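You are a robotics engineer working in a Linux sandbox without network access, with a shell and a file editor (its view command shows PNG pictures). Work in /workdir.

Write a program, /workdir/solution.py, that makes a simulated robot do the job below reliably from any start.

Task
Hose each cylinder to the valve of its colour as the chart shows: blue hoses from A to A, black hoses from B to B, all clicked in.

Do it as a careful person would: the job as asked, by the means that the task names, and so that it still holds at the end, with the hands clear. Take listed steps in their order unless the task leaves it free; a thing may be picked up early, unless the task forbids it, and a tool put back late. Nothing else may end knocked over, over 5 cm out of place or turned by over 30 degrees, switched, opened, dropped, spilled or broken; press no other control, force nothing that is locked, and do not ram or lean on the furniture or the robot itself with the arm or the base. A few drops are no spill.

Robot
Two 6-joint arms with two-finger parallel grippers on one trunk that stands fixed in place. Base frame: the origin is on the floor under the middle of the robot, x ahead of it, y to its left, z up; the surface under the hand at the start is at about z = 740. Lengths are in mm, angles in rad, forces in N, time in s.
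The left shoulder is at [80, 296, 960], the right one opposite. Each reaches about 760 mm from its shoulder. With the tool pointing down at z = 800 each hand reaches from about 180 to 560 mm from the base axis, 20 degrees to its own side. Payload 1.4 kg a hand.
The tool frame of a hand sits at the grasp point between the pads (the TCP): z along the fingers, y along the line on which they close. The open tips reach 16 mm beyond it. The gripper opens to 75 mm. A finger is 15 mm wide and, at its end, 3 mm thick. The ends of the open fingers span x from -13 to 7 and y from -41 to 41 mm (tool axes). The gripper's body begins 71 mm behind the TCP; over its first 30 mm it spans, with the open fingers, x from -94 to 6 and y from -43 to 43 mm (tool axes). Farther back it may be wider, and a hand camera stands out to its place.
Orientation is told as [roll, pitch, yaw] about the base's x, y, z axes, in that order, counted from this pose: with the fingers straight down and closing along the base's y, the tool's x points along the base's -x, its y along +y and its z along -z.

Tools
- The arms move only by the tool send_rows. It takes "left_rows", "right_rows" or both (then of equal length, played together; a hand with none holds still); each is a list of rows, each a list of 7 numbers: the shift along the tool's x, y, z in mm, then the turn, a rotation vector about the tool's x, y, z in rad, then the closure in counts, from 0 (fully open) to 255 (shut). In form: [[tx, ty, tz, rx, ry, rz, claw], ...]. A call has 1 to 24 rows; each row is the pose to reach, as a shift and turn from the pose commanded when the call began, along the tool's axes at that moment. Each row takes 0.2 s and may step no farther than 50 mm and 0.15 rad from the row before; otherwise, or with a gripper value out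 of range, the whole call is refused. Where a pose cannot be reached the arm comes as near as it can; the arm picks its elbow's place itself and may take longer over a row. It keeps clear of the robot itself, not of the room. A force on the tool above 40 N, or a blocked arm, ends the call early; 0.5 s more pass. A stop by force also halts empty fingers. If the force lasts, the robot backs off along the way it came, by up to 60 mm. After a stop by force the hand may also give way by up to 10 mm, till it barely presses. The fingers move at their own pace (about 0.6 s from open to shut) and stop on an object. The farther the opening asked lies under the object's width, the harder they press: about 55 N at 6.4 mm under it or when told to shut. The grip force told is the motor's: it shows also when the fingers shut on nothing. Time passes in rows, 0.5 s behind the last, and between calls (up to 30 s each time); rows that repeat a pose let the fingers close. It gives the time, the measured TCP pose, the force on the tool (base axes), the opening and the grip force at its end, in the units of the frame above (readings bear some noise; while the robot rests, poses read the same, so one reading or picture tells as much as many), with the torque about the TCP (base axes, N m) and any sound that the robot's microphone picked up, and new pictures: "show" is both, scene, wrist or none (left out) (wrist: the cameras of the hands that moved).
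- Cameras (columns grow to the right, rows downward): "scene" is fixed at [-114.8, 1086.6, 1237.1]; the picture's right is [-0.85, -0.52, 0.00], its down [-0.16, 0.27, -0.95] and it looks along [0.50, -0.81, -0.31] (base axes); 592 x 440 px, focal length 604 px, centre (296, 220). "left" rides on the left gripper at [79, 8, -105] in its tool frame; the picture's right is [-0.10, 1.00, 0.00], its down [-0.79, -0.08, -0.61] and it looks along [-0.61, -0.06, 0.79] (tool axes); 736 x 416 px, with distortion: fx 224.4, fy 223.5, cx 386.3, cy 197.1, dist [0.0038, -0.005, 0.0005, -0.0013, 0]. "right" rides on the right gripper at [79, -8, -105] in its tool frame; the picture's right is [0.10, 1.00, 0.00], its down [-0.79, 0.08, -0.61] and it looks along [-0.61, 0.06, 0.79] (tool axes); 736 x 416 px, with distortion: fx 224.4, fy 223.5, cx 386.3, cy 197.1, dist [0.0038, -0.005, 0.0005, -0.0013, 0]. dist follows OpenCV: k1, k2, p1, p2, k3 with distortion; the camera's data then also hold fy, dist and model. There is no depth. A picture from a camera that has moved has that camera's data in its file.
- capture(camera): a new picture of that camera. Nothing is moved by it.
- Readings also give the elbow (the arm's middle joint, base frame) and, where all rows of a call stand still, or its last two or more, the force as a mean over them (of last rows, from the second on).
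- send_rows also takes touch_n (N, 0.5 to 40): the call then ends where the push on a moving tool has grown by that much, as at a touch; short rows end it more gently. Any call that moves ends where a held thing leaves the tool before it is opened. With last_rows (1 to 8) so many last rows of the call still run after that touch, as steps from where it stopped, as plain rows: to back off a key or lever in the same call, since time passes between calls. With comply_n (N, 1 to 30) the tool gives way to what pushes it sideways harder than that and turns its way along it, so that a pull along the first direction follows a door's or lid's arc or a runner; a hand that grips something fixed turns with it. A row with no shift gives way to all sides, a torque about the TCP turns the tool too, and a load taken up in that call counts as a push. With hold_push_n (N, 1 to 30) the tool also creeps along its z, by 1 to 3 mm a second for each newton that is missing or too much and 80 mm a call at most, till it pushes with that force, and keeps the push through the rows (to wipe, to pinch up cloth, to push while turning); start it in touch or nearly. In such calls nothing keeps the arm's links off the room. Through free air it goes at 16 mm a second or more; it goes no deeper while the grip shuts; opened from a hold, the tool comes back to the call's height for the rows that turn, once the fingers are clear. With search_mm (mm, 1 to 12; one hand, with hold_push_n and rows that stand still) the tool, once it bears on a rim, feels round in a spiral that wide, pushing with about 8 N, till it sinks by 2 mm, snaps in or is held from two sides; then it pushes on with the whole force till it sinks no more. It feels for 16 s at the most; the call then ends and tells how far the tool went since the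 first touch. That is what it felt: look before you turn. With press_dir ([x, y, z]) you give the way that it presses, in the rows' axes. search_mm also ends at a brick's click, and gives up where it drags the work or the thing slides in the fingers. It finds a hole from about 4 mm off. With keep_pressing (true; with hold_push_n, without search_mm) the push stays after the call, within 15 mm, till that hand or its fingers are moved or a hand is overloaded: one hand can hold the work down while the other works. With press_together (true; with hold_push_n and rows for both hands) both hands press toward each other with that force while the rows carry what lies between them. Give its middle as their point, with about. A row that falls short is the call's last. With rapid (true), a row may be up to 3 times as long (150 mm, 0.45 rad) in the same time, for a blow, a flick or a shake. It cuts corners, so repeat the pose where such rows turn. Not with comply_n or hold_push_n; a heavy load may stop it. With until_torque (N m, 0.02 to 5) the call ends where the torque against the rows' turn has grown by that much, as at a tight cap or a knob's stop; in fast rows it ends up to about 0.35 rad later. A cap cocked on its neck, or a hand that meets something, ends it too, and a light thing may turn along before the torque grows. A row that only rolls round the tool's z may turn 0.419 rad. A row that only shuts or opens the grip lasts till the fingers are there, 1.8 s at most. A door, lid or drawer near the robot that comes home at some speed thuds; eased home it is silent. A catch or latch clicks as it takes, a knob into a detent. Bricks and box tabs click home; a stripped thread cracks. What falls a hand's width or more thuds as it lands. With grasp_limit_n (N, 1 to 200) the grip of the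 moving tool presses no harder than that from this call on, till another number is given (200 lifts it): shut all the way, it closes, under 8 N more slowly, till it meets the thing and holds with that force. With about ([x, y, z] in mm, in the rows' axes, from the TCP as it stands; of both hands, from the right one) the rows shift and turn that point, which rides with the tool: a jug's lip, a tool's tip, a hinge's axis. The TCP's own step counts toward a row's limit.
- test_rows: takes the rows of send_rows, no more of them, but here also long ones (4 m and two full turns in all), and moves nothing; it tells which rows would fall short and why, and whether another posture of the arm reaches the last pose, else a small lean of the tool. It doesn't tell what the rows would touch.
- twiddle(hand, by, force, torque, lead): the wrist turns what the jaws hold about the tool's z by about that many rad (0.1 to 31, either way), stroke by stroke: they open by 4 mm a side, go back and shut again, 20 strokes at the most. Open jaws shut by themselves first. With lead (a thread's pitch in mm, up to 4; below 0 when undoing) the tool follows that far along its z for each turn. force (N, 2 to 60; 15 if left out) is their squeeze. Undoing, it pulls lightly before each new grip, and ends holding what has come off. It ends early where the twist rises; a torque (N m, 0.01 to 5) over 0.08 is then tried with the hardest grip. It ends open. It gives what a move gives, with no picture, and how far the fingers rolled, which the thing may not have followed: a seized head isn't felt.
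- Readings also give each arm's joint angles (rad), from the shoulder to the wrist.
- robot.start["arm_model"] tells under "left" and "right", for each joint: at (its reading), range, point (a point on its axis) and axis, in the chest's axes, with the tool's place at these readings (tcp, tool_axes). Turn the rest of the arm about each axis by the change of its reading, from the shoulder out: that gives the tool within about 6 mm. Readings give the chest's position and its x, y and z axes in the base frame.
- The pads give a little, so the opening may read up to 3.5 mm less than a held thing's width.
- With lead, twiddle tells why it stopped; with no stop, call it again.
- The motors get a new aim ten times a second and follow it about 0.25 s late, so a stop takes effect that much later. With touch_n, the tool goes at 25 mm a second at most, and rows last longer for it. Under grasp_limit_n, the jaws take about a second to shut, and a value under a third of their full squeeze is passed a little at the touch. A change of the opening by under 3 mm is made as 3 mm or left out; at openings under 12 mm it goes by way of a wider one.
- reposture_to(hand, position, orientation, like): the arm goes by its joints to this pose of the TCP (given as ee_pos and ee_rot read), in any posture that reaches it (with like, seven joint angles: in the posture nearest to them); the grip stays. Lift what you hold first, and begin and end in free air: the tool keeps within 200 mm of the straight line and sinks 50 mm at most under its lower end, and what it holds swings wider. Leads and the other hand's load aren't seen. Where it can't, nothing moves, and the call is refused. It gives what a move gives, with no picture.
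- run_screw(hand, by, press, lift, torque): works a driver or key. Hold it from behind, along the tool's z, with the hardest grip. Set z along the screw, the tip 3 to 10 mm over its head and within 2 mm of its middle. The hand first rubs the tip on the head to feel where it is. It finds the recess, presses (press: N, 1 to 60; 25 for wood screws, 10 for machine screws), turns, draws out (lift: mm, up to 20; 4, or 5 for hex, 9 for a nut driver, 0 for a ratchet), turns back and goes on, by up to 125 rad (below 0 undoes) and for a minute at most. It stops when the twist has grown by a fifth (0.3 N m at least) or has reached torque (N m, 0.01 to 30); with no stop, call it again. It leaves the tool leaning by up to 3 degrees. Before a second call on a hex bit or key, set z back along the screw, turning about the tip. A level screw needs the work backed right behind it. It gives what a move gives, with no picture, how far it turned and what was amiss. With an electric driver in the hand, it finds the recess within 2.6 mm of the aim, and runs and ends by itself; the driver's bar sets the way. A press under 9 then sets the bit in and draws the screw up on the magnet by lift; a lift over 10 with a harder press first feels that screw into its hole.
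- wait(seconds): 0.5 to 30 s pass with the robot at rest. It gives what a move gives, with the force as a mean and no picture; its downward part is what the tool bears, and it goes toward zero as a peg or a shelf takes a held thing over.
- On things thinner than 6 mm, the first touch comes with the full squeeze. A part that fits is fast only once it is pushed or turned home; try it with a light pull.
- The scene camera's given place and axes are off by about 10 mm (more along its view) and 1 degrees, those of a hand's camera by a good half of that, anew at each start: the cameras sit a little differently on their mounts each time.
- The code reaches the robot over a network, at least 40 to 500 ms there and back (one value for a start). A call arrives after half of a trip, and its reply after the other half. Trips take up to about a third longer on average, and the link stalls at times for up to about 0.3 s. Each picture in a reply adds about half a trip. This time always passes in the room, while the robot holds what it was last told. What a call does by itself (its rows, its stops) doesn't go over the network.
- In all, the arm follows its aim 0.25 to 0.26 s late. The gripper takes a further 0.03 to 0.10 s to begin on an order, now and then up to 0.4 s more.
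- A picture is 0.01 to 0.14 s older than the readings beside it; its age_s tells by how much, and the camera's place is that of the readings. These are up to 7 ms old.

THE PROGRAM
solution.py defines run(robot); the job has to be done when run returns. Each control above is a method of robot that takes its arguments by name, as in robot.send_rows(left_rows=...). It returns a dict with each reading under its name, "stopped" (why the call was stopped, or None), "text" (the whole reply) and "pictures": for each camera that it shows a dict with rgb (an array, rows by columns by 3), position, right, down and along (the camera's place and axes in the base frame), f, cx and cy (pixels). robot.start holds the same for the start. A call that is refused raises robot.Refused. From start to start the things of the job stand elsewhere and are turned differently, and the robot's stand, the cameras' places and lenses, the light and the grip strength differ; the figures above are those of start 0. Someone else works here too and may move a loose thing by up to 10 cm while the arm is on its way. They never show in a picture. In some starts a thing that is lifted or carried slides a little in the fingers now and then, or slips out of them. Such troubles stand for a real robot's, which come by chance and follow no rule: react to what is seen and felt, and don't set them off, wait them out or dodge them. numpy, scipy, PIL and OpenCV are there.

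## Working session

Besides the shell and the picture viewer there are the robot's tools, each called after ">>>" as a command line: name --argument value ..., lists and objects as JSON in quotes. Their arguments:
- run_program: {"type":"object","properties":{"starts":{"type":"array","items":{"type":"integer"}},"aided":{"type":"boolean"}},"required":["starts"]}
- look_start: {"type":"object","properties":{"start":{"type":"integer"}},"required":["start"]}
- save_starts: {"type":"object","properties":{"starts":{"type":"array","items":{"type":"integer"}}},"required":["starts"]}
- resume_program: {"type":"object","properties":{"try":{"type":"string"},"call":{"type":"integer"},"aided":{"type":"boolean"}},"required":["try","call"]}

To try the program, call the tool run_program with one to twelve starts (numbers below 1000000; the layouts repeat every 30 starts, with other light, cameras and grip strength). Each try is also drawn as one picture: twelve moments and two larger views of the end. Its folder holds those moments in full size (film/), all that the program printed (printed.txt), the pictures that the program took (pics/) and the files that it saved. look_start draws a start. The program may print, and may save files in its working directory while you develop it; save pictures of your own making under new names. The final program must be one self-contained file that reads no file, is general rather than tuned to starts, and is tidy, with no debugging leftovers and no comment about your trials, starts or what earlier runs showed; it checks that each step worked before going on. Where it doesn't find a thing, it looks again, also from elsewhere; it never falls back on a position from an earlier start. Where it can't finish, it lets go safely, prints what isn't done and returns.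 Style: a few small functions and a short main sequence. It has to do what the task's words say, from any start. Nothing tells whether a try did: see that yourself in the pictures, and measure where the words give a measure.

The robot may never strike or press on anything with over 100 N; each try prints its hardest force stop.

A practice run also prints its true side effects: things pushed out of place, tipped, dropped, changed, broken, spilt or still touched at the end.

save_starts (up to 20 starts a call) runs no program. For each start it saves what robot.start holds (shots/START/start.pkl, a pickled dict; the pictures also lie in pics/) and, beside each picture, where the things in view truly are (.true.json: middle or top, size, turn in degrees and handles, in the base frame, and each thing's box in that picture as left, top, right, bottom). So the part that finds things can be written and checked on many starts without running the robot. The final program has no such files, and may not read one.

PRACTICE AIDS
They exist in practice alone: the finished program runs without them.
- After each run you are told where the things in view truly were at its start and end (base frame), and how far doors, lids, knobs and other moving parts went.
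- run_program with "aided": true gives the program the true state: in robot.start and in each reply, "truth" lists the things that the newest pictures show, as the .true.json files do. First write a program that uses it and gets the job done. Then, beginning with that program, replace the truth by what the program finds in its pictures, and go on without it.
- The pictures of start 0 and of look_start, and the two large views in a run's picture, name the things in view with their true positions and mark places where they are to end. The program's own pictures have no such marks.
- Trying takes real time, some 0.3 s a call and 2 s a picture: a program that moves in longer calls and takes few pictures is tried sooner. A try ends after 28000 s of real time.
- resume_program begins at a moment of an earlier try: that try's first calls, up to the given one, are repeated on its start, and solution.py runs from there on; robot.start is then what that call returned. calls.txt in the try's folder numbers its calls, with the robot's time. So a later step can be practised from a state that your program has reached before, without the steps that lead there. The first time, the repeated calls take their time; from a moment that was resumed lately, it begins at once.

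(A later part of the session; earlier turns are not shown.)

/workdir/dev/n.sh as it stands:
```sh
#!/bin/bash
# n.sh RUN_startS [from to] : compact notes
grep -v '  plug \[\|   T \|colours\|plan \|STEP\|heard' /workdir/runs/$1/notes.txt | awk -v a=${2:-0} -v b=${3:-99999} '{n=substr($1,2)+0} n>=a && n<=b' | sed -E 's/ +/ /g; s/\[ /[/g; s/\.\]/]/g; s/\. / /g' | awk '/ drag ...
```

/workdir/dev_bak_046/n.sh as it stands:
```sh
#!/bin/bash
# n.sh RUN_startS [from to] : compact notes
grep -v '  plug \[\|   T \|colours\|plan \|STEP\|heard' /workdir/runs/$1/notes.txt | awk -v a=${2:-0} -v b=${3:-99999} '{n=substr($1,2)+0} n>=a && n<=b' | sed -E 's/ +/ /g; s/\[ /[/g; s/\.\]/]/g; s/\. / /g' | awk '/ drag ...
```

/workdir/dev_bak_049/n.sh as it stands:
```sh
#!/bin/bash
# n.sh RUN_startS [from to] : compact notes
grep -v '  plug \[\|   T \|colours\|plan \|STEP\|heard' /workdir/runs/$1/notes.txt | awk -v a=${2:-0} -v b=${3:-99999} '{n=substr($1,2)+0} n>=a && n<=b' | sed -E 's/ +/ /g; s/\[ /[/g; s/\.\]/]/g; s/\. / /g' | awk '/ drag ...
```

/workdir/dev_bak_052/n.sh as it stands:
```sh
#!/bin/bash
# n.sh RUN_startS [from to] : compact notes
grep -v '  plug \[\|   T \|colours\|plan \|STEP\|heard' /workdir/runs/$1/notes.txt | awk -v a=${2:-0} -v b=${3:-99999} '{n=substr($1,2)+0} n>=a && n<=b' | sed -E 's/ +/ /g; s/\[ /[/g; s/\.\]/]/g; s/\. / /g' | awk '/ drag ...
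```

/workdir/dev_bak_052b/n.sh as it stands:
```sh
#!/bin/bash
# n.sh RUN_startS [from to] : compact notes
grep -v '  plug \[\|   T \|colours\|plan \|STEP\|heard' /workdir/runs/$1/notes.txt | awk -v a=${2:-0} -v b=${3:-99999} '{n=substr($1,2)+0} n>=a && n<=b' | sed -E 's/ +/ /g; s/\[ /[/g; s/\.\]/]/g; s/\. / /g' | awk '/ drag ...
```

>>> run_program --starts '[113,71,92,120,121,123,124,127,130,133,136,137]' --aided true

```text
start 113: the program ran to its end; ended at 1343 s after 917 calls; force stops 0; side effects: none; picture: runs/053_start113/film.png
truly, at the start (base frame, mm): blue air hose middle [365.0, 203.0, 744.0]; blue hose plug middle [331.0, 106.0, 746.0], turned -2.0 degrees; blue hose plug middle [393.0, 104.0, 746.0], turned -2.0 degrees; blue air hose middle [449.0, 257.0, 744.0]; blue hose plug middle [463.0, 155.0, 746.0], turned 25.0 degrees; blue hose plug middle [519.0, 181.0, 746.0], turned 25.0 degrees; blue air hose middle [686.0, 190.0, 744.0]; blue hose plug middle [632.0, 108.0, 746.0], turned -24.0 degrees; blue hose plug middle [689.0, 83.0, 746.0], turned -24.0 degrees; black air hose middle [391.0, -450.0, 744.0]; black hose plug middle [360.0, -352.0, 746.0], turned 0.0 degrees; black hose plug middle [422.0, -352.0, 746.0], turned 0.0 degrees; black air hose middle [504.0, -419.0, 744.0]; black hose plug middle [479.0, -318.0, 746.0], turned -4.0 degrees; black hose plug middle [541.0, -322.0, 746.0], turned -4.0 degrees; black air hose middle [729.0, -327.0, 744.0]
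truly, at the end (base frame, mm): blue air hose middle [528.0, -25.0, 880.0]; blue hose plug middle [556.0, 44.0, 788.0], turned -154.0 degrees; blue hose plug middle [500.0, -95.0, 787.0], turned 155.0 degrees; blue air hose middle [502.0, -29.0, 875.0]; blue hose plug middle [445.0, 44.0, 788.0], turned -176.0 degrees; blue hose plug middle [556.0, -95.0, 788.0], turned -177.0 degrees; blue air hose middle [481.0, -23.0, 879.0]; blue hose plug middle [501.0, 44.0, 788.0], turned -144.0 degrees; blue hose plug middle [444.0, -95.0, 787.0], turned 134.0 degrees; black air hose middle [521.0, -94.0, 871.0]; black hose plug middle [500.0, -189.0, 787.0], turned 173.0 degrees; black hose plug middle [556.0, -8.0, 788.0], turned 173.0 degrees; black air hose middle [475.0, -98.0, 874.0]; black hose plug middle [444.0, -189.0, 788.0], turned 176.0 degrees; black hose plug middle [500.0, -8.0, 788.0], turned 177.0 degrees; black air hose middle [500.0, -95.0, 871.0]

start 71: the program ran to its end; ended at 1718 s after 887 calls; force stops 1, the hardest at 40 N; side effects: none; picture: runs/053_start71/film.png
truly, at the start (base frame, mm): blue air hose middle [327.0, 316.0, 745.0]; blue hose plug middle [247.0, 258.0, 746.0], turned -37.0 degrees; blue hose plug middle [280.0, 226.0, 746.0], turned -44.0 degrees; blue air hose middle [372.0, 308.0, 745.0]; blue hose plug middle [354.0, 209.0, 747.0], turned 8.0 degrees; blue hose plug middle [413.0, 211.0, 746.0], turned 8.0 degrees; blue air hose middle [562.0, 287.0, 744.0]; blue hose plug middle [502.0, 202.0, 746.0], turned -17.0 degrees; blue hose plug middle [562.0, 184.0, 746.0], turned -18.0 degrees; black air hose middle [237.0, -344.0, 744.0]; black hose plug middle [203.0, -245.0, 746.0],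 turned 2.0 degrees; black hose plug middle [265.0, -246.0, 746.0], turned 2.0 degrees; black air hose middle [290.0, -329.0, 750.0]; black hose plug middle [372.0, -277.0, 748.0], turned 134.0 degrees; black hose plug middle [378.0, -299.0, 747.0], turned 97.0 degrees; black air hose middle [507.0, -396.0, 744.0]
truly, at the end (base frame, mm): blue air hose middle [208.0, 116.0, 749.0]; blue hose plug middle [265.0, 163.0, 749.0], turned 168.0 degrees; blue hose plug middle [235.0, 234.0, 746.0], turned 155.0 degrees; blue air hose middle [246.0, 97.0, 749.0]; blue hose plug middle [223.0, 202.0, 755.0], turned -6.0 degrees; blue hose plug middle [294.0, 187.0, 747.0], turned -6.0 degrees; blue air hose middle [183.0, -126.0, 744.0]; blue hose plug middle [255.0, -59.0, 746.0], turned 151.0 degrees; blue hose plug middle [214.0, -27.0, 746.0], turned 147.0 degrees; black air hose middle [427.0, -44.0, 876.0]; black hose plug middle [456.0, 42.0, 787.0], turned -177.0 degrees; black hose plug middle [400.0, -139.0, 788.0], turned 175.0 degrees; black air hose middle [282.0, -371.0, 746.0]; black hose plug middle [298.0, -280.0, 748.0], turned -24.0 degrees; black hose plug middle [273.0, -276.0, 747.0], turned 19.0 degrees; black air hose middle [220.0, 111.0, 746.0]
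TimeoutError

start 92: the program ran to its end; ended at 1310 s after 891 calls; force stops 0; side effects: none; picture: runs/053_start92/film.png
truly, at the start (base frame, mm): blue air hose middle [237.0, 303.0, 744.0]; blue hose plug middle [238.0, 199.0, 746.0], turned 18.0 degrees; blue hose plug middle [297.0, 218.0, 746.0], turned 18.0 degrees; blue air hose middle [401.0, 349.0, 744.0]; blue hose plug middle [366.0, 252.0, 746.0], turned -3.0 degrees; blue hose plug middle [428.0, 249.0, 746.0], turned -3.0 degrees; blue air hose middle [547.0, 326.0, 744.0]; blue hose plug middle [520.0, 227.0, 746.0], turned 2.0 degrees; blue hose plug middle [582.0, 229.0, 746.0], turned 2.0 degrees; black air hose middle [238.0, -300.0, 744.0]; black hose plug middle [237.0, -196.0, 746.0], turned -17.0 degrees; black hose plug middle [296.0, -214.0, 747.0], turned -17.0 degrees; black air hose middle [345.0, -395.0, 744.0]; black hose plug middle [293.0, -306.0, 746.0], turned 13.0 degrees; black hose plug middle [354.0, -292.0, 746.0], turned 13.0 degrees; black air hose middle [473.0, -432.0, 744.0]
truly, at the end (base frame, mm): blue air hose middle [409.0, 30.0, 875.0]; blue hose plug middle [346.0, 95.0, 788.0], turned -169.0 degrees; blue hose plug middle [456.0, -45.0, 787.0], turned 143.0 degrees; blue air hose middle [379.0, 26.0, 880.0]; blue hose plug middle [400.0, 94.0, 787.0], turned -144.0 degrees; blue hose plug middle [344.0, -44.0, 788.0], turned 131.0 degrees; blue air hose middle [414.0, 30.0, 873.0]; blue hose plug middle [456.0, 94.0, 787.0], turned -154.0 degrees; blue hose plug middle [400.0, -45.0, 787.0], turned 118.0 degrees; black air hose middle [389.0, -55.0, 870.0]; black hose plug middle [456.0, -140.0, 787.0], turned 168.0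 degrees; black hose plug middle [344.0, 42.0, 788.0], turned -126.0 degrees; black air hose middle [406.0, -39.0, 871.0]; black hose plug middle [456.0, 42.0, 788.0], turned -171.0 degrees; black hose plug middle [400.0, -139.0, 788.0], turned -179.0 degrees; black air hose middle [371.0, -40.0, 866.0]
Not done: the black hose of the middle valve

start 120: the program ran to its end; ended at 1499 s after 1152 calls; force stops 0; side effects: none; picture: runs/053_start120/film.png
truly, at the start (base frame, mm): blue air hose middle [412.0, 382.0, 744.0]; blue hose plug middle [353.0, 297.0, 746.0], turned -20.0 degrees; blue hose plug middle [390.0, 288.0, 746.0], turned -32.0 degrees; blue air hose middle [528.0, 399.0, 746.0]; blue hose plug middle [483.0, 310.0, 746.0], turned -12.0 degrees; blue hose plug middle [504.0, 306.0, 747.0], turned -29.0 degrees; blue air hose middle [591.0, 402.0, 746.0]; blue hose plug middle [567.0, 303.0, 747.0], turned 3.0 degrees; blue hose plug middle [623.0, 305.0, 746.0], turned 0.0 degrees; black air hose middle [315.0, -249.0, 744.0]; black hose plug middle [337.0, -149.0, 746.0], turned -30.0 degrees; black hose plug middle [391.0, -180.0, 746.0], turned -30.0 degrees; black air hose middle [482.0, -346.0, 744.0]; black hose plug middle [468.0, -244.0, 746.0], turned -9.0 degrees; black hose plug middle [529.0, -254.0, 746.0], turned -9.0 degrees; black air hose middle [655.0, -297.0, 744.0]
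truly, at the end (base frame, mm): blue air hose middle [516.0, 74.0, 876.0]; blue hose plug middle [556.0, 144.0, 787.0], turned -153.0 degrees; blue hose plug middle [500.0, 5.0, 787.0], turned 160.0 degrees; blue air hose middle [480.0, 72.0, 881.0]; blue hose plug middle [501.0, 144.0, 788.0], turned -138.0 degrees; blue hose plug middle [445.0, 5.0, 788.0], turned 159.0 degrees; blue air hose middle [500.0, 74.0, 876.0]; blue hose plug middle [445.0, 144.0, 788.0], turned -173.0 degrees; blue hose plug middle [555.0, 6.0, 788.0], turned -177.0 degrees; black air hose middle [474.0, 4.0, 874.0]; black hose plug middle [445.0, -89.0, 788.0], turned 163.0 degrees; black hose plug middle [499.0, 92.0, 788.0], turned 151.0 degrees; black air hose middle [507.0, 18.0, 870.0]; black hose plug middle [556.0, 92.0, 787.0], turned -162.0 degrees; black hose plug middle [500.0, -89.0, 788.0], turned -176.0 degrees; black air hose middle [495.0, -9.0, 871.0]

start 121: the program ran to its end; ended at 1461 s after 948 calls; force stops 0; side effects: none; picture: runs/053_start121/film.png
truly, at the start (base frame, mm): blue air hose middle [343.0, 220.0, 750.0]; blue hose plug middle [282.0, 140.0, 746.0], turned -20.0 degrees; blue hose plug middle [340.0, 119.0, 747.0], turned -20.0 degrees; blue air hose middle [340.0, 312.0, 744.0]; blue hose plug middle [338.0, 209.0, 746.0], turned 17.0 degrees; blue hose plug middle [398.0, 227.0, 746.0], turned 17.0 degrees; blue air hose middle [576.0, 342.0, 744.0]; blue hose plug middle [550.0, 242.0, 746.0], turned 3.0 degrees; blue hose plug middle [612.0, 246.0, 746.0], turned 3.0 degrees; black air hose middle [249.0, -225.0, 744.0]; black hose plug middle [287.0, -129.0, 746.0], turned -39.0 degrees; black hose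 plug middle [335.0, -168.0, 746.0], turned -39.0 degrees; black air hose middle [412.0, -395.0, 744.0]; black hose plug middle [405.0, -292.0, 746.0], turned -14.0 degrees; black hose plug middle [465.0, -306.0, 746.0], turned -14.0 degrees; black air hose middle [520.0, -432.0, 744.0]
truly, at the end (base frame, mm): blue air hose middle [465.0, 33.0, 871.0]; blue hose plug middle [395.0, 95.0, 788.0], turned -174.0 degrees; blue hose plug middle [506.0, -45.0, 788.0], turned -178.0 degrees; blue air hose middle [433.0, 26.0, 880.0]; blue hose plug middle [450.0, 94.0, 787.0], turned -145.0 degrees; blue hose plug middle [395.0, -44.0, 788.0], turned 177.0 degrees; blue air hose middle [464.0, 25.0, 878.0]; blue hose plug middle [506.0, 94.0, 787.0], turned -152.0 degrees; blue hose plug middle [450.0, -45.0, 787.0], turned 165.0 degrees; black air hose middle [444.0, -49.0, 872.0]; black hose plug middle [506.0, -140.0, 787.0], turned 168.0 degrees; black hose plug middle [394.0, 42.0, 788.0], turned -161.0 degrees; black air hose middle [476.0, -44.0, 873.0]; black hose plug middle [450.0, -139.0, 788.0], turned 173.0 degrees; black hose plug middle [506.0, 42.0, 788.0], turned 169.0 degrees; black air hose middle [423.0, -51.0, 872.0]

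start 123: the program ran to its end; ended at 2055 s after 1351 calls; force stops 0; side effects: air black hose2 a is still touched; air black hose2 is still touched; picture: runs/053_start123/film.png
truly, at the start (base frame, mm): blue air hose middle [322.0, 179.0, 744.0]; blue hose plug middle [257.0, 100.0, 746.0], turned -24.0 degrees; blue hose plug middle [314.0, 75.0, 746.0], turned -24.0 degrees; blue air hose middle [473.0, 321.0, 744.0]; blue hose plug middle [408.0, 245.0, 746.0], turned -27.0 degrees; blue hose plug middle [463.0, 216.0, 746.0], turned -27.0 degrees; blue air hose middle [562.0, 377.0, 744.0]; blue hose plug middle [504.0, 292.0, 746.0], turned -17.0 degrees; blue hose plug middle [563.0, 274.0, 746.0], turned -17.0 degrees; black air hose middle [308.0, -332.0, 744.0]; black hose plug middle [267.0, -238.0, 746.0], turned 6.0 degrees; black hose plug middle [329.0, -231.0, 746.0], turned 6.0 degrees; black air hose middle [462.0, -417.0, 744.0]; black hose plug middle [424.0, -321.0, 746.0], turned 4.0 degrees; black hose plug middle [485.0, -317.0, 746.0], turned 4.0 degrees; black air hose middle [614.0, -383.0, 744.0]
truly, at the end (base frame, mm): blue air hose middle [480.0, 28.0, 880.0]; blue hose plug middle [506.0, 94.0, 787.0], turned -155.0 degrees; blue hose plug middle [450.0, -44.0, 787.0], turned 158.0 degrees; blue air hose middle [473.0, 321.0, 744.0]; blue hose plug middle [408.0, 244.0, 746.0], turned -29.0 degrees; blue hose plug middle [463.0, 216.0, 746.0], turned -27.0 degrees; blue air hose middle [454.0, 24.0, 874.0]; blue hose plug middle [395.0, 94.0, 788.0], turned -169.0 degrees; blue hose plug middle [505.0, -44.0, 788.0], turned -170.0 degrees; black air hose middle [470.0, -46.0, 873.0]; black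 hose plug middle [450.0, -139.0, 788.0], turned 171.0 degrees; black hose plug middle [506.0, 42.0, 788.0], turned 170.0 degrees; black air hose middle [422.0, -47.0, 874.0]; black hose plug middle [394.0, -139.0, 788.0], turned 172.0 degrees; black hose plug middle [450.0, 42.0, 788.0], turned 179.0 degrees; black air hose middle [270.0, 4.0, 992.0]
TimeoutError

start 124: the program ran to its end; ended at 1747 s after 1147 calls; force stops 1, the hardest at 40 N; side effects: air blue hose2 a is still touched; picture: runs/053_start124/film.png
truly, at the start (base frame, mm): blue air hose middle [319.0, 260.0, 744.0]; blue hose plug middle [277.0, 166.0, 746.0], turned -7.0 degrees; blue hose plug middle [338.0, 159.0, 746.0], turned -7.0 degrees; blue air hose middle [454.0, 351.0, 744.0]; blue hose plug middle [405.0, 260.0, 746.0], turned -11.0 degrees; blue hose plug middle [466.0, 249.0, 746.0], turned -11.0 degrees; blue air hose middle [590.0, 399.0, 744.0]; blue hose plug middle [576.0, 296.0, 746.0], turned 10.0 degrees; blue hose plug middle [638.0, 307.0, 746.0], turned 10.0 degrees; black air hose middle [374.0, -312.0, 744.0]; black hose plug middle [374.0, -208.0, 746.0], turned -18.0 degrees; black hose plug middle [433.0, -227.0, 746.0], turned -18.0 degrees; black air hose middle [513.0, -316.0, 744.0]; black hose plug middle [473.0, -221.0, 746.0], turned 5.0 degrees; black hose plug middle [535.0, -215.0, 746.0], turned 5.0 degrees; black air hose middle [725.0, -294.0, 744.0]
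truly, at the end (base frame, mm): blue air hose middle [530.0, 76.0, 879.0]; blue hose plug middle [556.0, 144.0, 787.0], turned -155.0 degrees; blue hose plug middle [500.0, 5.0, 787.0], turned 158.0 degrees; blue air hose middle [504.0, 75.0, 874.0]; blue hose plug middle [445.0, 145.0, 788.0], turned -176.0 degrees; blue hose plug middle [556.0, 6.0, 788.0], turned 180.0 degrees; blue air hose middle [460.0, 133.0, 989.0]; blue hose plug middle [479.0, 219.0, 1013.0], turned -149.0 degrees; blue hose plug middle [450.0, 148.0, 840.0], turned -117.0 degrees; black air hose middle [520.0, 6.0, 872.0]; black hose plug middle [500.0, -89.0, 788.0], turned 174.0 degrees; black hose plug middle [556.0, 92.0, 788.0], turned 167.0 degrees; black air hose middle [463.0, -4.0, 878.0]; black hose plug middle [499.0, 91.0, 791.0], turned -138.0 degrees; black hose plug middle [443.0, -89.0, 789.0], turned -162.0 degrees; black air hose middle [497.0, 2.0, 871.0]
TimeoutError

start 127: the program ran to its end; ended at 1746 s after 1000 calls; force stops 0; side effects: none; picture: runs/053_start127/film.png
truly, at the start (base frame, mm): blue air hose middle [241.0, 350.0, 744.0]; blue hose plug middle [239.0, 247.0, 746.0], turned 17.0 degrees; blue hose plug middle [299.0, 265.0, 746.0], turned 17.0 degrees; blue air hose middle [419.0, 368.0, 744.0]; blue hose plug middle [375.0, 275.0, 746.0], turned -7.0 degrees; blue hose plug middle [437.0, 267.0, 746.0], turned -7.0 degrees; blue air hose middle [546.0, 250.0, 744.0]; blue hose plug middle [554.0, 148.0, 746.0], turned 22.0 degrees; blue hose plug middle [612.0, 171.0, 746.0], turned 22.0 degrees; black air hose middle [229.0, -262.0, 744.0]; black hose plug middle [203.0, -162.0, 746.0], turned -3.0 degrees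; black hose plug middle [265.0, -165.0, 746.0], turned -3.0 degrees; black air hose middle [434.0, -414.0, 746.0]; black hose plug middle [378.0, -325.0, 747.0], turned 18.0 degrees; black hose plug middle [422.0, -319.0, 747.0], turned 26.0 degrees; black air hose middle [457.0, -353.0, 750.0]
truly, at the end (base frame, mm): blue air hose middle [418.0, 25.0, 877.0]; blue hose plug middle [401.0, -44.0, 788.0], turned 140.0 degrees; blue hose plug middle [456.0, 94.0, 787.0], turned -158.0 degrees; blue air hose middle [368.0, 25.0, 879.0]; blue hose plug middle [400.0, 94.0, 788.0], turned -142.0 degrees; blue hose plug middle [344.0, -44.0, 787.0], turned 121.0 degrees; blue air hose middle [412.0, 28.0, 873.0]; blue hose plug middle [345.0, 94.0, 788.0], turned -179.0 degrees; blue hose plug middle [456.0, -45.0, 787.0], turned 140.0 degrees; black air hose middle [412.0, -45.0, 873.0]; black hose plug middle [456.0, 42.0, 788.0], turned -170.0 degrees; black hose plug middle [400.0, -139.0, 788.0], turned -179.0 degrees; black air hose middle [364.0, -43.0, 852.0]; black hose plug middle [345.0, -139.0, 788.0], turned 171.0 degrees; black hose plug middle [400.0, 42.0, 788.0], turned -141.0 degrees; black air hose middle [314.0, -383.0, 744.0]
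TimeoutError

start 130: the program ran to its end; ended at 1265 s after 892 calls; force stops 0; side effects: none; picture: runs/053_start130/film.png
truly, at the start (base frame, mm): blue air hose middle [322.0, 320.0, 744.0]; blue hose plug middle [266.0, 234.0, 746.0], turned -15.0 degrees; blue hose plug middle [325.0, 217.0, 746.0], turned -15.0 degrees; blue air hose middle [419.0, 368.0, 744.0]; blue hose plug middle [365.0, 281.0, 746.0], turned -14.0 degrees; blue hose plug middle [425.0, 265.0, 746.0], turned -14.0 degrees; blue air hose middle [586.0, 302.0, 744.0]; blue hose plug middle [510.0, 232.0, 746.0], turned -30.0 degrees; blue hose plug middle [563.0, 201.0, 746.0], turned -30.0 degrees; black air hose middle [226.0, -376.0, 744.0]; black hose plug middle [247.0, -275.0, 746.0], turned -29.0 degrees; black hose plug middle [301.0, -306.0, 746.0], turned -29.0 degrees; black air hose middle [358.0, -360.0, 744.0]; black hose plug middle [377.0, -258.0, 746.0], turned -28.0 degrees; black hose plug middle [431.0, -287.0, 746.0], turned -28.0 degrees; black air hose middle [479.0, -379.0, 744.0]
truly, at the end (base frame, mm): blue air hose middle [413.0, 34.0, 871.0]; blue hose plug middle [456.0, 94.0, 788.0], turned -154.0 degrees; blue hose plug middle [400.0, -44.0, 788.0], turned 120.0 degrees; blue air hose middle [373.0, 29.0, 879.0]; blue hose plug middle [400.0, 94.0, 788.0], turned -143.0 degrees; blue hose plug middle [344.0, -45.0, 787.0], turned 127.0 degrees; blue air hose middle [402.0, 31.0, 874.0]; blue hose plug middle [346.0, 95.0, 789.0], turned -167.0 degrees; blue hose plug middle [456.0, -44.0, 788.0], turned 144.0 degrees; black air hose middle [386.0, -57.0, 869.0]; black hose plug middle [456.0, -139.0, 788.0],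 turned 169.0 degrees; black hose plug middle [344.0, 42.0, 788.0], turned -125.0 degrees; black air hose middle [425.0, -44.0, 866.0]; black hose plug middle [400.0, -139.0, 788.0], turned 176.0 degrees; black hose plug middle [456.0, 42.0, 787.0], turned -154.0 degrees; black air hose middle [370.0, -45.0, 872.0]

start 133: the program ran to its end; ended at 1265 s after 837 calls; force stops 0; side effects: none; picture: runs/053_start133/film.png
truly, at the start (base frame, mm): blue air hose middle [317.0, 342.0, 744.0]; blue hose plug middle [305.0, 240.0, 746.0], turned 11.0 degrees; blue hose plug middle [366.0, 251.0, 746.0], turned 10.0 degrees; blue air hose middle [474.0, 401.0, 744.0]; blue hose plug middle [450.0, 300.0, 746.0], turned 4.0 degrees; blue hose plug middle [512.0, 305.0, 746.0], turned 4.0 degrees; blue air hose middle [603.0, 342.0, 744.0]; blue hose plug middle [559.0, 248.0, 746.0], turned -8.0 degrees; blue hose plug middle [621.0, 240.0, 746.0], turned -8.0 degrees; black air hose middle [343.0, -308.0, 744.0]; black hose plug middle [330.0, -205.0, 746.0], turned -10.0 degrees; black hose plug middle [391.0, -216.0, 746.0], turned -10.0 degrees; black air hose middle [468.0, -375.0, 744.0]; black hose plug middle [447.0, -274.0, 746.0], turned -6.0 degrees; black hose plug middle [509.0, -280.0, 746.0], turned -6.0 degrees; black air hose middle [706.0, -311.0, 744.0]
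truly, at the end (base frame, mm): blue air hose middle [527.0, 76.0, 880.0]; blue hose plug middle [556.0, 144.0, 788.0], turned -153.0 degrees; blue hose plug middle [500.0, 5.0, 788.0], turned 155.0 degrees; blue air hose middle [498.0, 72.0, 878.0]; blue hose plug middle [555.0, 6.0, 788.0], turned 164.0 degrees; blue hose plug middle [445.0, 144.0, 788.0], turned 176.0 degrees; blue air hose middle [469.0, 77.0, 879.0]; blue hose plug middle [500.0, 144.0, 787.0], turned -144.0 degrees; blue hose plug middle [444.0, 5.0, 787.0], turned 133.0 degrees; black air hose middle [521.0, 1.0, 875.0]; black hose plug middle [500.0, -89.0, 789.0], turned 155.0 degrees; black hose plug middle [556.0, 91.0, 788.0], turned 166.0 degrees; black air hose middle [473.0, 4.0, 873.0]; black hose plug middle [444.0, -89.0, 788.0], turned 177.0 degrees; black hose plug middle [500.0, 92.0, 787.0], turned -180.0 degrees; black air hose middle [511.0, 11.0, 871.0]

start 136: the program ran to its end; ended at 1854 s after 969 calls; force stops 0; side effects: none; picture: runs/053_start136/film.png
truly, at the start (base frame, mm): blue air hose middle [292.0, 435.0, 744.0]; blue hose plug middle [248.0, 342.0, 746.0], turned -8.0 degrees; blue hose plug middle [309.0, 333.0, 746.0], turned -8.0 degrees; blue air hose middle [376.0, 422.0, 744.0]; blue hose plug middle [349.0, 323.0, 746.0], turned 2.0 degrees; blue hose plug middle [411.0, 325.0, 746.0], turned 2.0 degrees; blue air hose middle [488.0, 452.0, 744.0]; blue hose plug middle [447.0, 357.0, 746.0], turned -6.0 degrees; blue hose plug middle [509.0, 351.0, 746.0], turned -6.0 degrees; black air hose middle [267.0, -255.0, 745.0]; black hose plug middle [200.0, -177.0, 747.0], turned 25.0 degrees; black hose plug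 middle [243.0, -160.0, 746.0], turned 32.0 degrees; black air hose middle [298.0, -241.0, 747.0]; black hose plug middle [322.0, -148.0, 747.0], turned -30.0 degrees; black hose plug middle [349.0, -153.0, 747.0], turned -16.0 degrees; black air hose middle [545.0, -276.0, 744.0]
truly, at the end (base frame, mm): blue air hose middle [417.0, 122.0, 878.0]; blue hose plug middle [400.0, 55.0, 788.0], turned 116.0 degrees; blue hose plug middle [456.0, 194.0, 788.0], turned -158.0 degrees; blue air hose middle [376.0, 422.0, 744.0]; blue hose plug middle [349.0, 323.0, 746.0], turned 2.0 degrees; blue hose plug middle [411.0, 325.0, 746.0], turned 2.0 degrees; blue air hose middle [488.0, 452.0, 744.0]; blue hose plug middle [447.0, 357.0, 746.0], turned -6.0 degrees; black air hose middle [430.0, 50.0, 874.0]; black hose plug middle [456.0, 142.0, 787.0], turned -29.0 degrees; black hose plug middle [400.0, -39.0, 788.0], turned -2.0 degrees; black air hose middle [261.0, -214.0, 744.0]; black hose plug middle [217.0, -119.0, 746.0], turned 7.0 degrees; black hose plug middle [275.0, -115.0, 746.0], turned 13.0 degrees; black air hose middle [545.0, -276.0, 744.0]; black hose plug middle [561.0, -174.0, 746.0], turned -26.0 degrees
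TimeoutError

start 137: the program ran to its end; ended at 1673 s after 1085 calls; force stops 1, the hardest at 40 N; side effects: none; picture: runs/053_start137/film.png
truly, at the start (base frame, mm): blue air hose middle [324.0, 362.0, 744.0]; blue hose plug middle [352.0, 263.0, 746.0], turned 34.0 degrees; blue hose plug middle [404.0, 297.0, 746.0], turned 34.0 degrees; blue air hose middle [489.0, 373.0, 744.0]; blue hose plug middle [453.0, 276.0, 746.0], turned -3.0 degrees; blue hose plug middle [515.0, 274.0, 746.0], turned -3.0 degrees; blue air hose middle [682.0, 392.0, 744.0]; blue hose plug middle [638.0, 299.0, 746.0], turned -8.0 degrees; blue hose plug middle [699.0, 290.0, 746.0], turned -8.0 degrees; black air hose middle [345.0, -322.0, 744.0]; black hose plug middle [340.0, -219.0, 746.0], turned -15.0 degrees; black hose plug middle [400.0, -235.0, 746.0], turned -15.0 degrees; black air hose middle [479.0, -319.0, 746.0]; black hose plug middle [465.0, -218.0, 746.0], turned -11.0 degrees; black hose plug middle [526.0, -229.0, 746.0], turned -11.0 degrees; black air hose middle [561.0, -393.0, 744.0]
truly, at the end (base frame, mm): blue air hose middle [513.0, 73.0, 876.0]; blue hose plug middle [556.0, 145.0, 787.0], turned -154.0 degrees; blue hose plug middle [500.0, 5.0, 787.0], turned 155.0 degrees; blue air hose middle [510.0, 76.0, 874.0]; blue hose plug middle [445.0, 144.0, 788.0], turned -177.0 degrees; blue hose plug middle [556.0, 6.0, 787.0], turned 179.0 degrees; blue air hose middle [468.0, 80.0, 879.0]; blue hose plug middle [500.0, 144.0, 788.0], turned -144.0 degrees; blue hose plug middle [444.0, 5.0, 788.0], turned 136.0 degrees; black air hose middle [512.0, 11.0, 874.0]; black hose plug middle [556.0, 92.0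, 788.0], turned -162.0 degrees; black hose plug middle [500.0, -89.0, 788.0], turned -172.0 degrees; black air hose middle [474.0, 5.0, 872.0]; black hose plug middle [444.0, -89.0, 788.0], turned 176.0 degrees; black hose plug middle [500.0, 93.0, 787.0], turned 179.0 degrees; black air hose middle [496.0, -8.0, 872.0]
```

```bash
cd /workdir/dev; python3 ev.py 053; python3 t82.py 053 | head -3; grep -h "plate \[" /workdir/runs/053_*/notes.txt | cut -c1-80
```

```text
113 1338s 
   (9,7)@43 ok (8,6)@159 D2 ok (5,3)@326 ok (0,10)@446 D2 ok (1,11)@605 D P T l+ r+ L.4 L* R* =OK 
   (4,2)@766 D P T r+ l+ R.2 R* L* =OK <empty>
120 1494s 
   (9,7)@43 ok (8,6)@164 ok (5,3)@280 D ok (0,10)@417 D ok (1,11)@555 D ok (4,2)@698 D P T r+ r-2 r+ r- !port@978 T r+ l- l+ R.5 R* L* =OK <empty>
121 1456s 
   (9,7)@46 ok (8,6)@163 P T r+ l+ R* L.3 L* =OK 
   (5,3)@286 ok (4,2)@413 D P T r+ l+ R. R* L* =OK 
   (0,10)@551 P T r+ l+ R.4 R* L* =OK 
   (1,11)@677 D2 P T l- l+ l- l+ r+ L.2 L* R* =OK <empty>
123 2054s 
   (9,7)@46 ok (8,6)@155 D2 ok (5,3)@312 ok (0,10)@436 D ok (1,11)@568 D P T l-5 !port@782 T l+ r+ L.7 l+ L.7 l-3 l+ L.2 !port@1003 T l+ l- l+ r+ L.2 l-10 !port@1351
124 1747s 
   (9,7)@45 ok (8,6)@153 ok (5,3)@263 ok (0,10)@374 ok (1,11)@491 D !pinch@508 D P T l+ r+ L. L* R* =OK 
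   (4,2)@645 P T r+ r- r+ r- r+ Hr w11/0 Hr2 w23/0 Hr2 w47/0 Hr2 w70/0 Hr2 w70/50 Hr2 w70/-50 !CAUGHT@905 r+ l+ R.7 r-4 r+ r-2 r+2 r- Hr w11/0 !port@1147
127 1727s 
   (9,7)@40 ok (8,6)@158 ok (5,3)@274 D P T !take@335 !reach@353 !reach@370 D P !reach@431 !reach@448 !reach@465 D2 ok (4,2)@649 P T r- r+ l+ R. R* L* =OK 
   (0,10)@823 D ok (1,11)@977 D
130 1260s 
   (9,7)@40 ok (8,6)@154 D P T r+ l+ R.4 R* L* =OK 
   (5,3)@286 ok (4,2)@412 P T r+ l+ R.4 R* L* Hr w11/0 =OK 
   (0,10)@544 D !pinch@561 D ok (1,11)@704 D2 P T l+ r+ L.4 L* R* =OK <empty>
133 1260s 
   (9,7)@45 ok (8,6)@146 ok (5,3)@258 ok (0,10)@380 P T r+ l+ R* L* Hr w11/0 Hr2 w27/0 Hr2 w55/0 Hr =OK 
   (1,11)@517 D P !reach@567 T l+ r+ L.2 L* R* =OK 
   (4,2)@681 D ok <empty>
136 1834s 
   (9,7)@43 D2 P T !take@132 T !take@157 T !take@181 P T !take@230 T !take@258 T !take@284 D !pinch@309 D !pinch@328 D2 P T !take@419 !stand@432 !stand@445 D ok (8,6)@592 D2 P T !take@674 T !take@702 T !take@729 P T r- r+ r- r+ l+ R.3 R* L* =OK 
   (5,3)@941 D
137 1668s 
   (9,7)@43 P T l+ l-4 !port@220 !reach@231 !reach@244 !reach@257 P T l+ r+ L.2 L* R* =OK 
   (8,6)@375 P T r+ l+ R* L* Hr w11/0 Hr w28/0 =OK 
   (5,3)@504 D ok (0,10)@643 ok (1,11)@767 D ok (4,2)@913 D !pinch@930 D ok <empty>
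71 1691s 
   (9,7)@40 P T !slip@78 !stand@98 !stand@112 !stand@125 D ok (8,6)@280 P !pick@295 P !slip@327 P T !take@376 !reach@389 !reach@402 !STOP@408 D P !reach@469 !reach@482 !reach@495 D thud D !pinch@539 D P !stand@587 !reach@600 !reach@613 D2 P !reach@692 !reach@705 !reach@718 =FAIL 
   (5,3)@726 D P T !take@782 !reach@795 T !take@815 D !pinch@840 D !pinch@857 D
92 1305s 
   (9,7)@41 ok (8,6)@151 ok (5,3)@265 D2 ok (4,2)@425 P T r+ l+ R. R* L* Hr w11/0 Hr w30/0 POP@557 =OK 
   (0,10)@564 D2 ok (1,11)@720 D P T l+ r+ L.4 L* R* =OK <empty 3>
H 58 ('z0', [-2.8, -1.9, -1.3, -0.6, -0.2]) ('x', [-2.9, -1.0, 1.0, 2.8, 3.5]) ('x-hole', [-4.7, -2.3, 0.3, 1.3, 1.7]) ('dz', [-2.1, -1.4, -0.7, 0.1, 1.1]) ('up', [3.9, 4.6, 5.4, 6.0, 6.6]) ('steps', [3.0, 4.0, 5.0, 8.0, 9.0])
T 43 ('z0', [-1.1, -0.4, 0.3, 0.9, 1.5]) ('x', [-6.8, -5.4, -2.6, -0.5, 0.8]) ('x-hole', [-2.6, -1.2, 0.3, 1.0, 1.6]) ('dz', [-1.8, -1.5, -0.9, -0.1, 0.5]) ('up', [5.1, 5.7, 6.6, 7.9, 8.5]) ('steps', [4.0, 5.2, 7.0, 9.0, 12.0])
113 696 (1,11) lT 11.9 ports 2 z0 1.7 x -4.2 x-hole 1.9 dz 3.6 steps 12 6.5 up 6.8 0:8.1 -2:8.6 -5:9.0 -8:9.3 3:11.6*
[43 76s] plate [485.067 -72.641 778.11    0.   ] 0.98 19
[43 72s] plate [495.029  27.984 778.099   0.008] 0.87 16
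[46 88s] plate [450.136 -34.075 777.332  -0.028] 1.05 19
[46 87s] plate [456.745 -13.115 777.601   0.026] 0.94 20
[45 87s] plate [495.163  16.76  778.079  -0.026] 1.14 19
[40 81s] plate [403.784 -13.964 777.319   0.033] 1.15 18
[40 73s] plate [398.448 -25.595 777.853  -0.009] 0.76 18
[45 82s] plate [492.267  18.354 777.888  -0.023] 0.97 20
[43 86s] plate [412.909  68.923 777.649  -0.013] 0.98 19
[43 83s] plate [489.53   29.446 778.352   0.01 ] 1.0 19
[40 74s] plate [386.948 -12.74  778.222   0.03 ] 1.1 16
[41 74s] plate [397.337 -19.614 777.94    0.016] 0.88 18
```

```bash
cd /workdir/dev; python3 t82.py 053 | tail -n +4
```

```text
113 850 (4,2) rT 13.6 ports 2 z0 0.1 x -1.6 x-hole 0.7 dz -0.7 steps 6 4.5 up 3.6 0:5.2 -2:5.8 -5:9.2*
120 804 (4,2) rT 13.3 ports 1 z0 0.4 x -27.1 x-hole -24.1 dz -7.9 steps 17 9.5 up 8.1
120 1041 (4,2) rT 12.1 ports 1 z0 1.6 x -4.8 x-hole 1.1 dz 3.2 steps 13 7.5 up 6.0 0:7.2 -2:7.6 -5:7.9 -8:8.0 3:8.4 6:12.0*
120 1068 (4,2) lH 13.7 ports 1 z0 -2.8 x -7.4 x-hole -12.1 dz 1.4 steps 10 5.0 up 1.4
121 243 (8,6) lH 12.8 ports 7 z0 -0.5 x 1.3 x-hole 2.1 dz -1.1 steps 5 5.0 up 5.1 0:4.1 -2:5.2 -5:6.2 -8:11.0*
121 495 (4,2) rT 13.2 ports 3 z0 0.8 x -2.6 x-hole 1.4 dz -1.8 steps 9 5.5 up 5.4 0:7.0 -2:11.5*
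121 616 (0,10) rT 13.3 ports 1 z0 1.2 x -9.2 x-hole -4.3 dz 0.5 steps 9 5.5 up 7.9 0:8.0 -2:8.2 -5:8.1 -8:8.3 3:12.2*
121 786 (1,11) lT 11.7 ports 1 z0 1.2 x -5.6 x-hole -0.7 dz -1.7 steps 10 6.0 up 1.7
123 653 (1,11) lT 13.4 ports 3 z0 0.9 x -13.2 x-hole -9.0 dz 0.2 steps 10 6.5 up 1.5
123 833 (1,11) lT 13.4 ports 3 z0 1.6 x -6.4 x-hole -0.5 dz -0.8 steps 10 6.0 up 5.1 0:7.9 -2:8.8 -5:9.0 -8:9.3 3:8.3 6:7.6 10:6.3
123 858 (1,11) rH 13.4 ports 1 z0 -1.2 x -0.4 x-hole -1.2 dz 0.4 steps 8 5.5 up 5.4
123 1051 (1,11) lT 13.4 ports 3 z0 1.3 x -4.6 x-hole 0.6 dz -1.3 steps 10 5.5 up 5.5
123 1128 (1,11) rH 13.4 ports 1 z0 -1.7 x 0.2 x-hole -1.8 dz 1.0 steps 8 5.5 up 5.6
124 586 (1,11) lT 13.7 ports 3 z0 -1.2 x 0.9 x-hole 0.1 dz -1.0 steps 4 3.5 up 5.2 0:6.4 -2:10.4*
124 711 (4,2) rT 13.3 ports 2 z0 0.3 x -3.1 x-hole -0.3 dz 0.2 steps 7 4.5 up 2.4
124 950 (4,2) lH 13.3 ports 1 z0 -1.7 x -1.0 x-hole -3.0 dz 1.0 steps 4 4.5 up 4.9
127 731 (4,2) rT 11.9 ports 4 z0 0.7 x -21.7 x-hole -18.0 dz 0.5 steps 16 8.5 up 0.2
130 228 (8,6) rT 11.8 ports 7 z0 0.4 x -2.7 x-hole 0.3 dz -1.1 steps 2 3.5 up 4.6 0:6.1 -2:6.6 -5:6.3 -8:6.1 3:9.6*
130 469 (4,2) rT 11.8 ports 4 z0 0.6 x -3.5 x-hole -0.0 dz -1.2 steps 5 4.0 up 5.5 0:6.7 -2:6.7 -5:6.7 -8:6.0 3:10.4*
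130 824 (1,11) lT 11.8 ports 1 z0 0.5 x -6.8 x-hole -3.6 dz -0.3 steps 12 7.0 up 6.4 0:7.4 -2:7.6 -5:7.6 -8:6.5 3:11.0*
133 619 (1,11) lT 13.3 ports 2 z0 0.6 x -3.3 x-hole 0.2 dz -0.1 steps 9 5.5 up 4.5 0:5.7 -2:6.9 -5:10.8*
136 804 (8,6) rT 13.1 ports 5 z0 0.9 x -3.2 x-hole 1.0 dz -1.3 steps 9 5.0 up 1.5
137 95 (9,7) lT 13.4 ports 8 z0 -2.4 x 7.2 x-hole 3.5 dz -0.7 steps 5 5.0 up 3.2
137 318 (9,7) lT 13.2 ports 8 z0 -1.4 x 1.8 x-hole 0.5 dz -1.9 steps 6 5.0 up 4.9 0:6.1 -2:6.6 -5:10.3*
92 482 (4,2) rT 11.9 ports 4 z0 -0.5 x -0.4 x-hole 0.4 dz -0.7 steps 5 4.0 up 5.9 0:7.5 -2:10.9*
92 818 (1,11) lT 11.9 ports 1 z0 0.7 x -6.5 x-hole -2.8 dz -0.2 steps 13 7.0 up 5.0 0:5.9 -2:6.6 -5:6.2 -8:4.8 3:9.8*
```

```bash
cd /workdir/dev; grep -h "plan " /workdir/runs/053_start{123,120,124,127}/notes.txt | cut -c1-200; W=330 ./n.sh 053_start123 600 1000 | cut -c1-250
```

```text
[46 87s] plan 9,7 0@-90/0@90 | 8,6 11@-65/294@55[-30,30] | 5,3 112@-80[-30,-30]/0@90 | 0,10 0@-90/305@80[0,-32] | 1,11 324@-50[-30,-30]/1@80 | 4,2 86@-55[-30,30]/328@35[-30,30] |
[43 72s] plan 9,7 0@-90/0@90 | 8,6 11@-65/294@55[-30,30] | 5,3 112@-80[-30,-30]/0@90 | 0,10 0@-90/406@80*[-30,-30] | 1,11 223@-35[-30,-30]/1@80 | 4,2 86@-55[-30,30]/318@35[-30,30] |
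[45 87s] plan 9,7 0@-90/0@90 | 8,6 11@-65/294@55[-30,30] | 5,3 112@-80[-30,-30]/0@90 | 0,10 0@-90/331@80[-30,-30] | 1,11 223@-35[-30,-30]/1@80 | 4,2 86@-55[-30,30]/318@35[-30,30] |
[40 81s] plan 9,7 0@-90/0@90 | 8,6 11@-65/294@55[-30,30] | 5,3 112@-80[-30,-30]/0@90 | 4,2 42@-55/295@60[-30,30] | 0,10 23@-90/305@80[0,-32] | 1,11 614@-65*[-30,-30]/1@80 |
[604 967s] pick right [265 -256 747] clutter 0 0 miss [1.1 -0.2 -3.6] 13.4 [-1.1 0 2 ]
[607 980s] TIGHT travel right 12.58 17.92
[617 1004s] standing [(0.86, [266.0, -7.0, 741.0]), (0.77, [263.0, -40.0, 741.0])]
[617 1004s] lifted 1.42
[623 1015s] take left [264.9 -9.9 740.9] axis [0.166 0.192 -0.967] miss [0.89 -0.12 0.02 -0 -0 0 ] 13.4
[627 1021s] top q0.74[-1.8 0.4] q0.52[0 -1.5]
[633 1030s] land left [10.7 2.2 5 ] [0 0 0 0 0 0] q0.62[-1.8 0.4] 13.4 3 
[644 1041s] >> stopped in row 2 (left hand): the arm was blocked; the commanded pose is now the measured one
[653 1050s] drag left 59 hole -4.2 [9.8 1.7 0.9] ..8.. 6.5:[-8 -3.3 1 ] 6.5:[-13.2 -0.7 1.1] press 6.0 side -2.3 upright 1.5
[666 1070s] land left [-3.4 0.4 0.2] [-3.4 0.3 0.3] [-3.1 0.3 -0.1] [-3 0.2 0.2] [-0.01 -0 -0.02 -0.08 -0.03 0 ] q0.49[-1.5 0.4] 13.4 3 
[672 1080s] drag left 59 hole -0.5 [-2.5 0.2 -0.6] 4.0:[-2.9 0.4 -1.2] 4.5:[-2.9 0.4 -1.3] press 8.0 side -0.2 upright 1.0
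[683 1096s] land left [24.6 -12.3 10.9] [16.8 0.9 9.6] [11 3 7.2] [0 -0.01 -0.01 -0.04 0 -0 ] q0.70[-2.3 0.7] 11.8 3 
[695 1111s] drag left 59 hole -0.3 [7.6 2.4 -0.7] ..3.. 4.2:[0.2 -0.1 -1.3] 4.8:[0.1 0 -1.4] press 7.0 side 0.4 upright 0.6
[704 1125s] land left [8.5 3.4 8.5] [12.6 -2.2 7.9] [-0 -0.01 0 -0.06 -0 -0 ] q0.55[-2.3 0.7] 11.8 3 
[716 1140s] drag left 59 hole -0.1 [9.2 -4.7 -0.8] ..3.. 4.2:[-1.8 0.5 -2.2] 4.2:[-1.6 -0.5 -2.3] press 7.0 side 0.3 upright 1.2
[723 1151s] land left [10.6 -4 6.4] [-0 -0.01 0 -0.06 -0 -0 ] q0.56[-2.3 0.7] 11.8 3 
[745 1175s] drag left 59 hole -0.4 [9.4 -3.5 -0.7] ..8.. 5.5:[-2.5 -0.3 -1.1] 6.0:[-2.5 -0.3 -1.1] press 4.0 side 1.2 upright 0.7
[752 1189s] recall right [0.411 1.497 0.311 -0.132 0.211 -0.017]
[766 1204s] recall left [6.921 -4.311 -3.387 0.55 1.787 -0.459]
[782 1224s] MISHAP a plug did not go into its port
[783 1226s] recall left [-0.824 1.191 -0.195 0.398 0.05 -0.325]
[785 1234s] recall right [2.088 -1.688 -0.029 0.395 0.131 0.045]
[790 1246s] recall left [0.726 1.773 -0.524 -0.284 -0.31 -0.173]
[796 1258s] standing [(0.84, [261.0, 3.0, 741.0]), (0.7, [246.0, -24.0, 741.0])]
[796 1258s] lifted 1.35
[801 1267s] take left [258.4 6 742 ] axis [0.213 0.176 -0.961] miss [-2.48 1.35 -0.32 -0 -0.01 0 ] 13.4
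[805 1273s] top q0.65[-1.5 0 ] q0.48[0 -1.5]
[811 1282s] land left [10.3 -0.2 4.6] [0 0 0 0 0 0] q0.61[-1.5 0 ] 13.4 3 
[833 1306s] drag left 59 hole -5.0 [10.1 -0.7 1.6] ..8.. 6.0:[-6.3 0.2 0.8] 6.0:[-6.4 0.2 0.8] press 6.0 side 0.8 upright 5.1
[840 1314s] land right [15.6 3 7.1] [11.9 0.4 5.8] [-0 -0 -0 0 -0.01 0 ] q0.45[0 -1.5] 13.4 1 
[858 1333s] drag right 56 hole 0.8 [9.9 1.8 -1.2] ..6.. 5.0:[-0.1 0.1 -0.9] 5.5:[-0.4 0.1 -0.8] press 6.0 side -0.6 upright 5.4
[859 1336s] pulse left 0.6 25 [-1 -0.5 -1.8] [-0.4 -0.2 -4.4] sunk 7.9 False
[861 1340s] pulse left -2.6 22 [0.5 -1.5 -4.1] [1.1 -2.1 -5.3] sunk 8.8 False
[863 1345s] pulse left -5.7 22 [1.6 -1 -5 ] [1.4 -0.3 -5.4] sunk 9.0 False
[865 1350s] pulse left -8.9 22 [2.9 -1.7 -5.3] [3 -2.2 -5.7] sunk 9.3 False
[867 1356s] pulse left 3.7 22 [2.3 -2.3 -4.9] [2.3 -2.1 -4.7] sunk 8.3 False
[869 1361s] pulse left 6.9 28 [2.6 -2.1 -4 ] [2.9 -2.6 -4.1] sunk 7.6 False
[871 1366s] pulse left 10.0 28 [3.1 -2.2 -2.9] [3.3 -2.3 -2.7] sunk 6.3 False
[878 1376s] land left [9.6 -0.4 6.1] [0 0 0 0 0 0] q0.38[-1.8 0 ] 11.8 3 
[892 1394s] drag left 59 hole 1.3 [5.1 0.4 -1.4] ..4.. 5.0:[0 -0.3 -2.3] 5.0:[0 -0.3 -2.4] press 6.0 side 0.0 upright 5.5
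[893 1396s] pulse left -2.9 24 [5.1 -1.2 -5.4] [10.4 -1.6 -4.7] sunk 4.9 False
[895 1401s] pulse left -6.0 22 [10.9 -2.2 -4.4] [10.9 -1 -4.6] sunk 4.8 False
[897 1405s] pulse left -9.2 22 [11.4 -1.2 -4.2] [12.5 -3.3 -5.1] sunk 5.2 False
[899 1410s] pulse left -12.3 22 [13.1 -3 -4.2] [12.8 -2.6 -4.5] sunk 4.7 False
[901 1416s] pulse left 0.3 22 [12.3 -2.9 -6 ] [12.4 -2.9 -6.2] sunk 6.4 False
[903 1421s] pulse left 3.4 28 [12 -2.8 -6.8] [12.7 -1 -7.1] sunk 7.3 False
[905 1426s] pulse left 6.6 28 [12.5 -2.8 -7.5] [12.7 -2.6 -7.8] sunk 8.0 False
[914 1439s] land left [6 0.8 3.8] [12.9 -0.1 7.1] [-0.01 -0 0 -0.02 0 0 ] q0.30[-2.8 0.1] 11.8 3 
[922 1450s] drag left 59 hole 3.0 [1.3 -4.7 -8.2] ..1.. 4.0:[3.3 -2.6 -3 ] 4.5:[3.7 -2.4 -1.5] press 6.0 side 1.5 upright -6.0
[929 1461s] land left [9.9 0.6 4.8] [-0.01 -0 0 -0.02 0 0 ] q0.32[-4.3 0.1] 11.8 3 
[937 1472s] drag left 59 hole 3.0 [5.5 -1.9 -8.1] ..1.. 4.5:[4.8 -1.3 -7.4] 5.0:[4.7 -1.3 -7.3] press 8.0 side 1.0 upright -1.0
[944 1483s] land left [10 2.1 5.8] [-0.01 -0 0 -0.02 0 0 ] q0.33[-5.3 0.1] 11.8 3 
[950 1493s] drag left 59 hole 3.0 [0 -1.1 -7.6] 3.8:[-2.7 0.1 -8.8] 3.8:[-2.9 0 -8.7]? press 7.0 side 0.3 upright 0.4
[957 1504s] land left [13.2 -1.7 7.7] [-0.01 -0 0 -0.02 0 0 ] q0.35[-7.8 0 ] 11.8 3 
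[965 1515s] drag left 59 hole 3.0 [1.4 -4.4 -5.4] ..1..? 3.8:[-3.2 -0.2 -8.9]? 4.2:[-3.3 -0.3 -8.8]? press 7.0 side -0.5 upright 2.8
[966 1518s] pulse left 2.3 25 [0.8 1.6 -6.4] [1.7 1.8 -6.7] sunk 3.0 False
[968 1523s] pulse left -0.9 25 [1.7 1.6 -6 ] [1.8 0.8 -6.1] sunk 2.5 False
[973 1534s] recall right [-1.858 1.184 1.373 -0.064 -0.106 -0.068]
```

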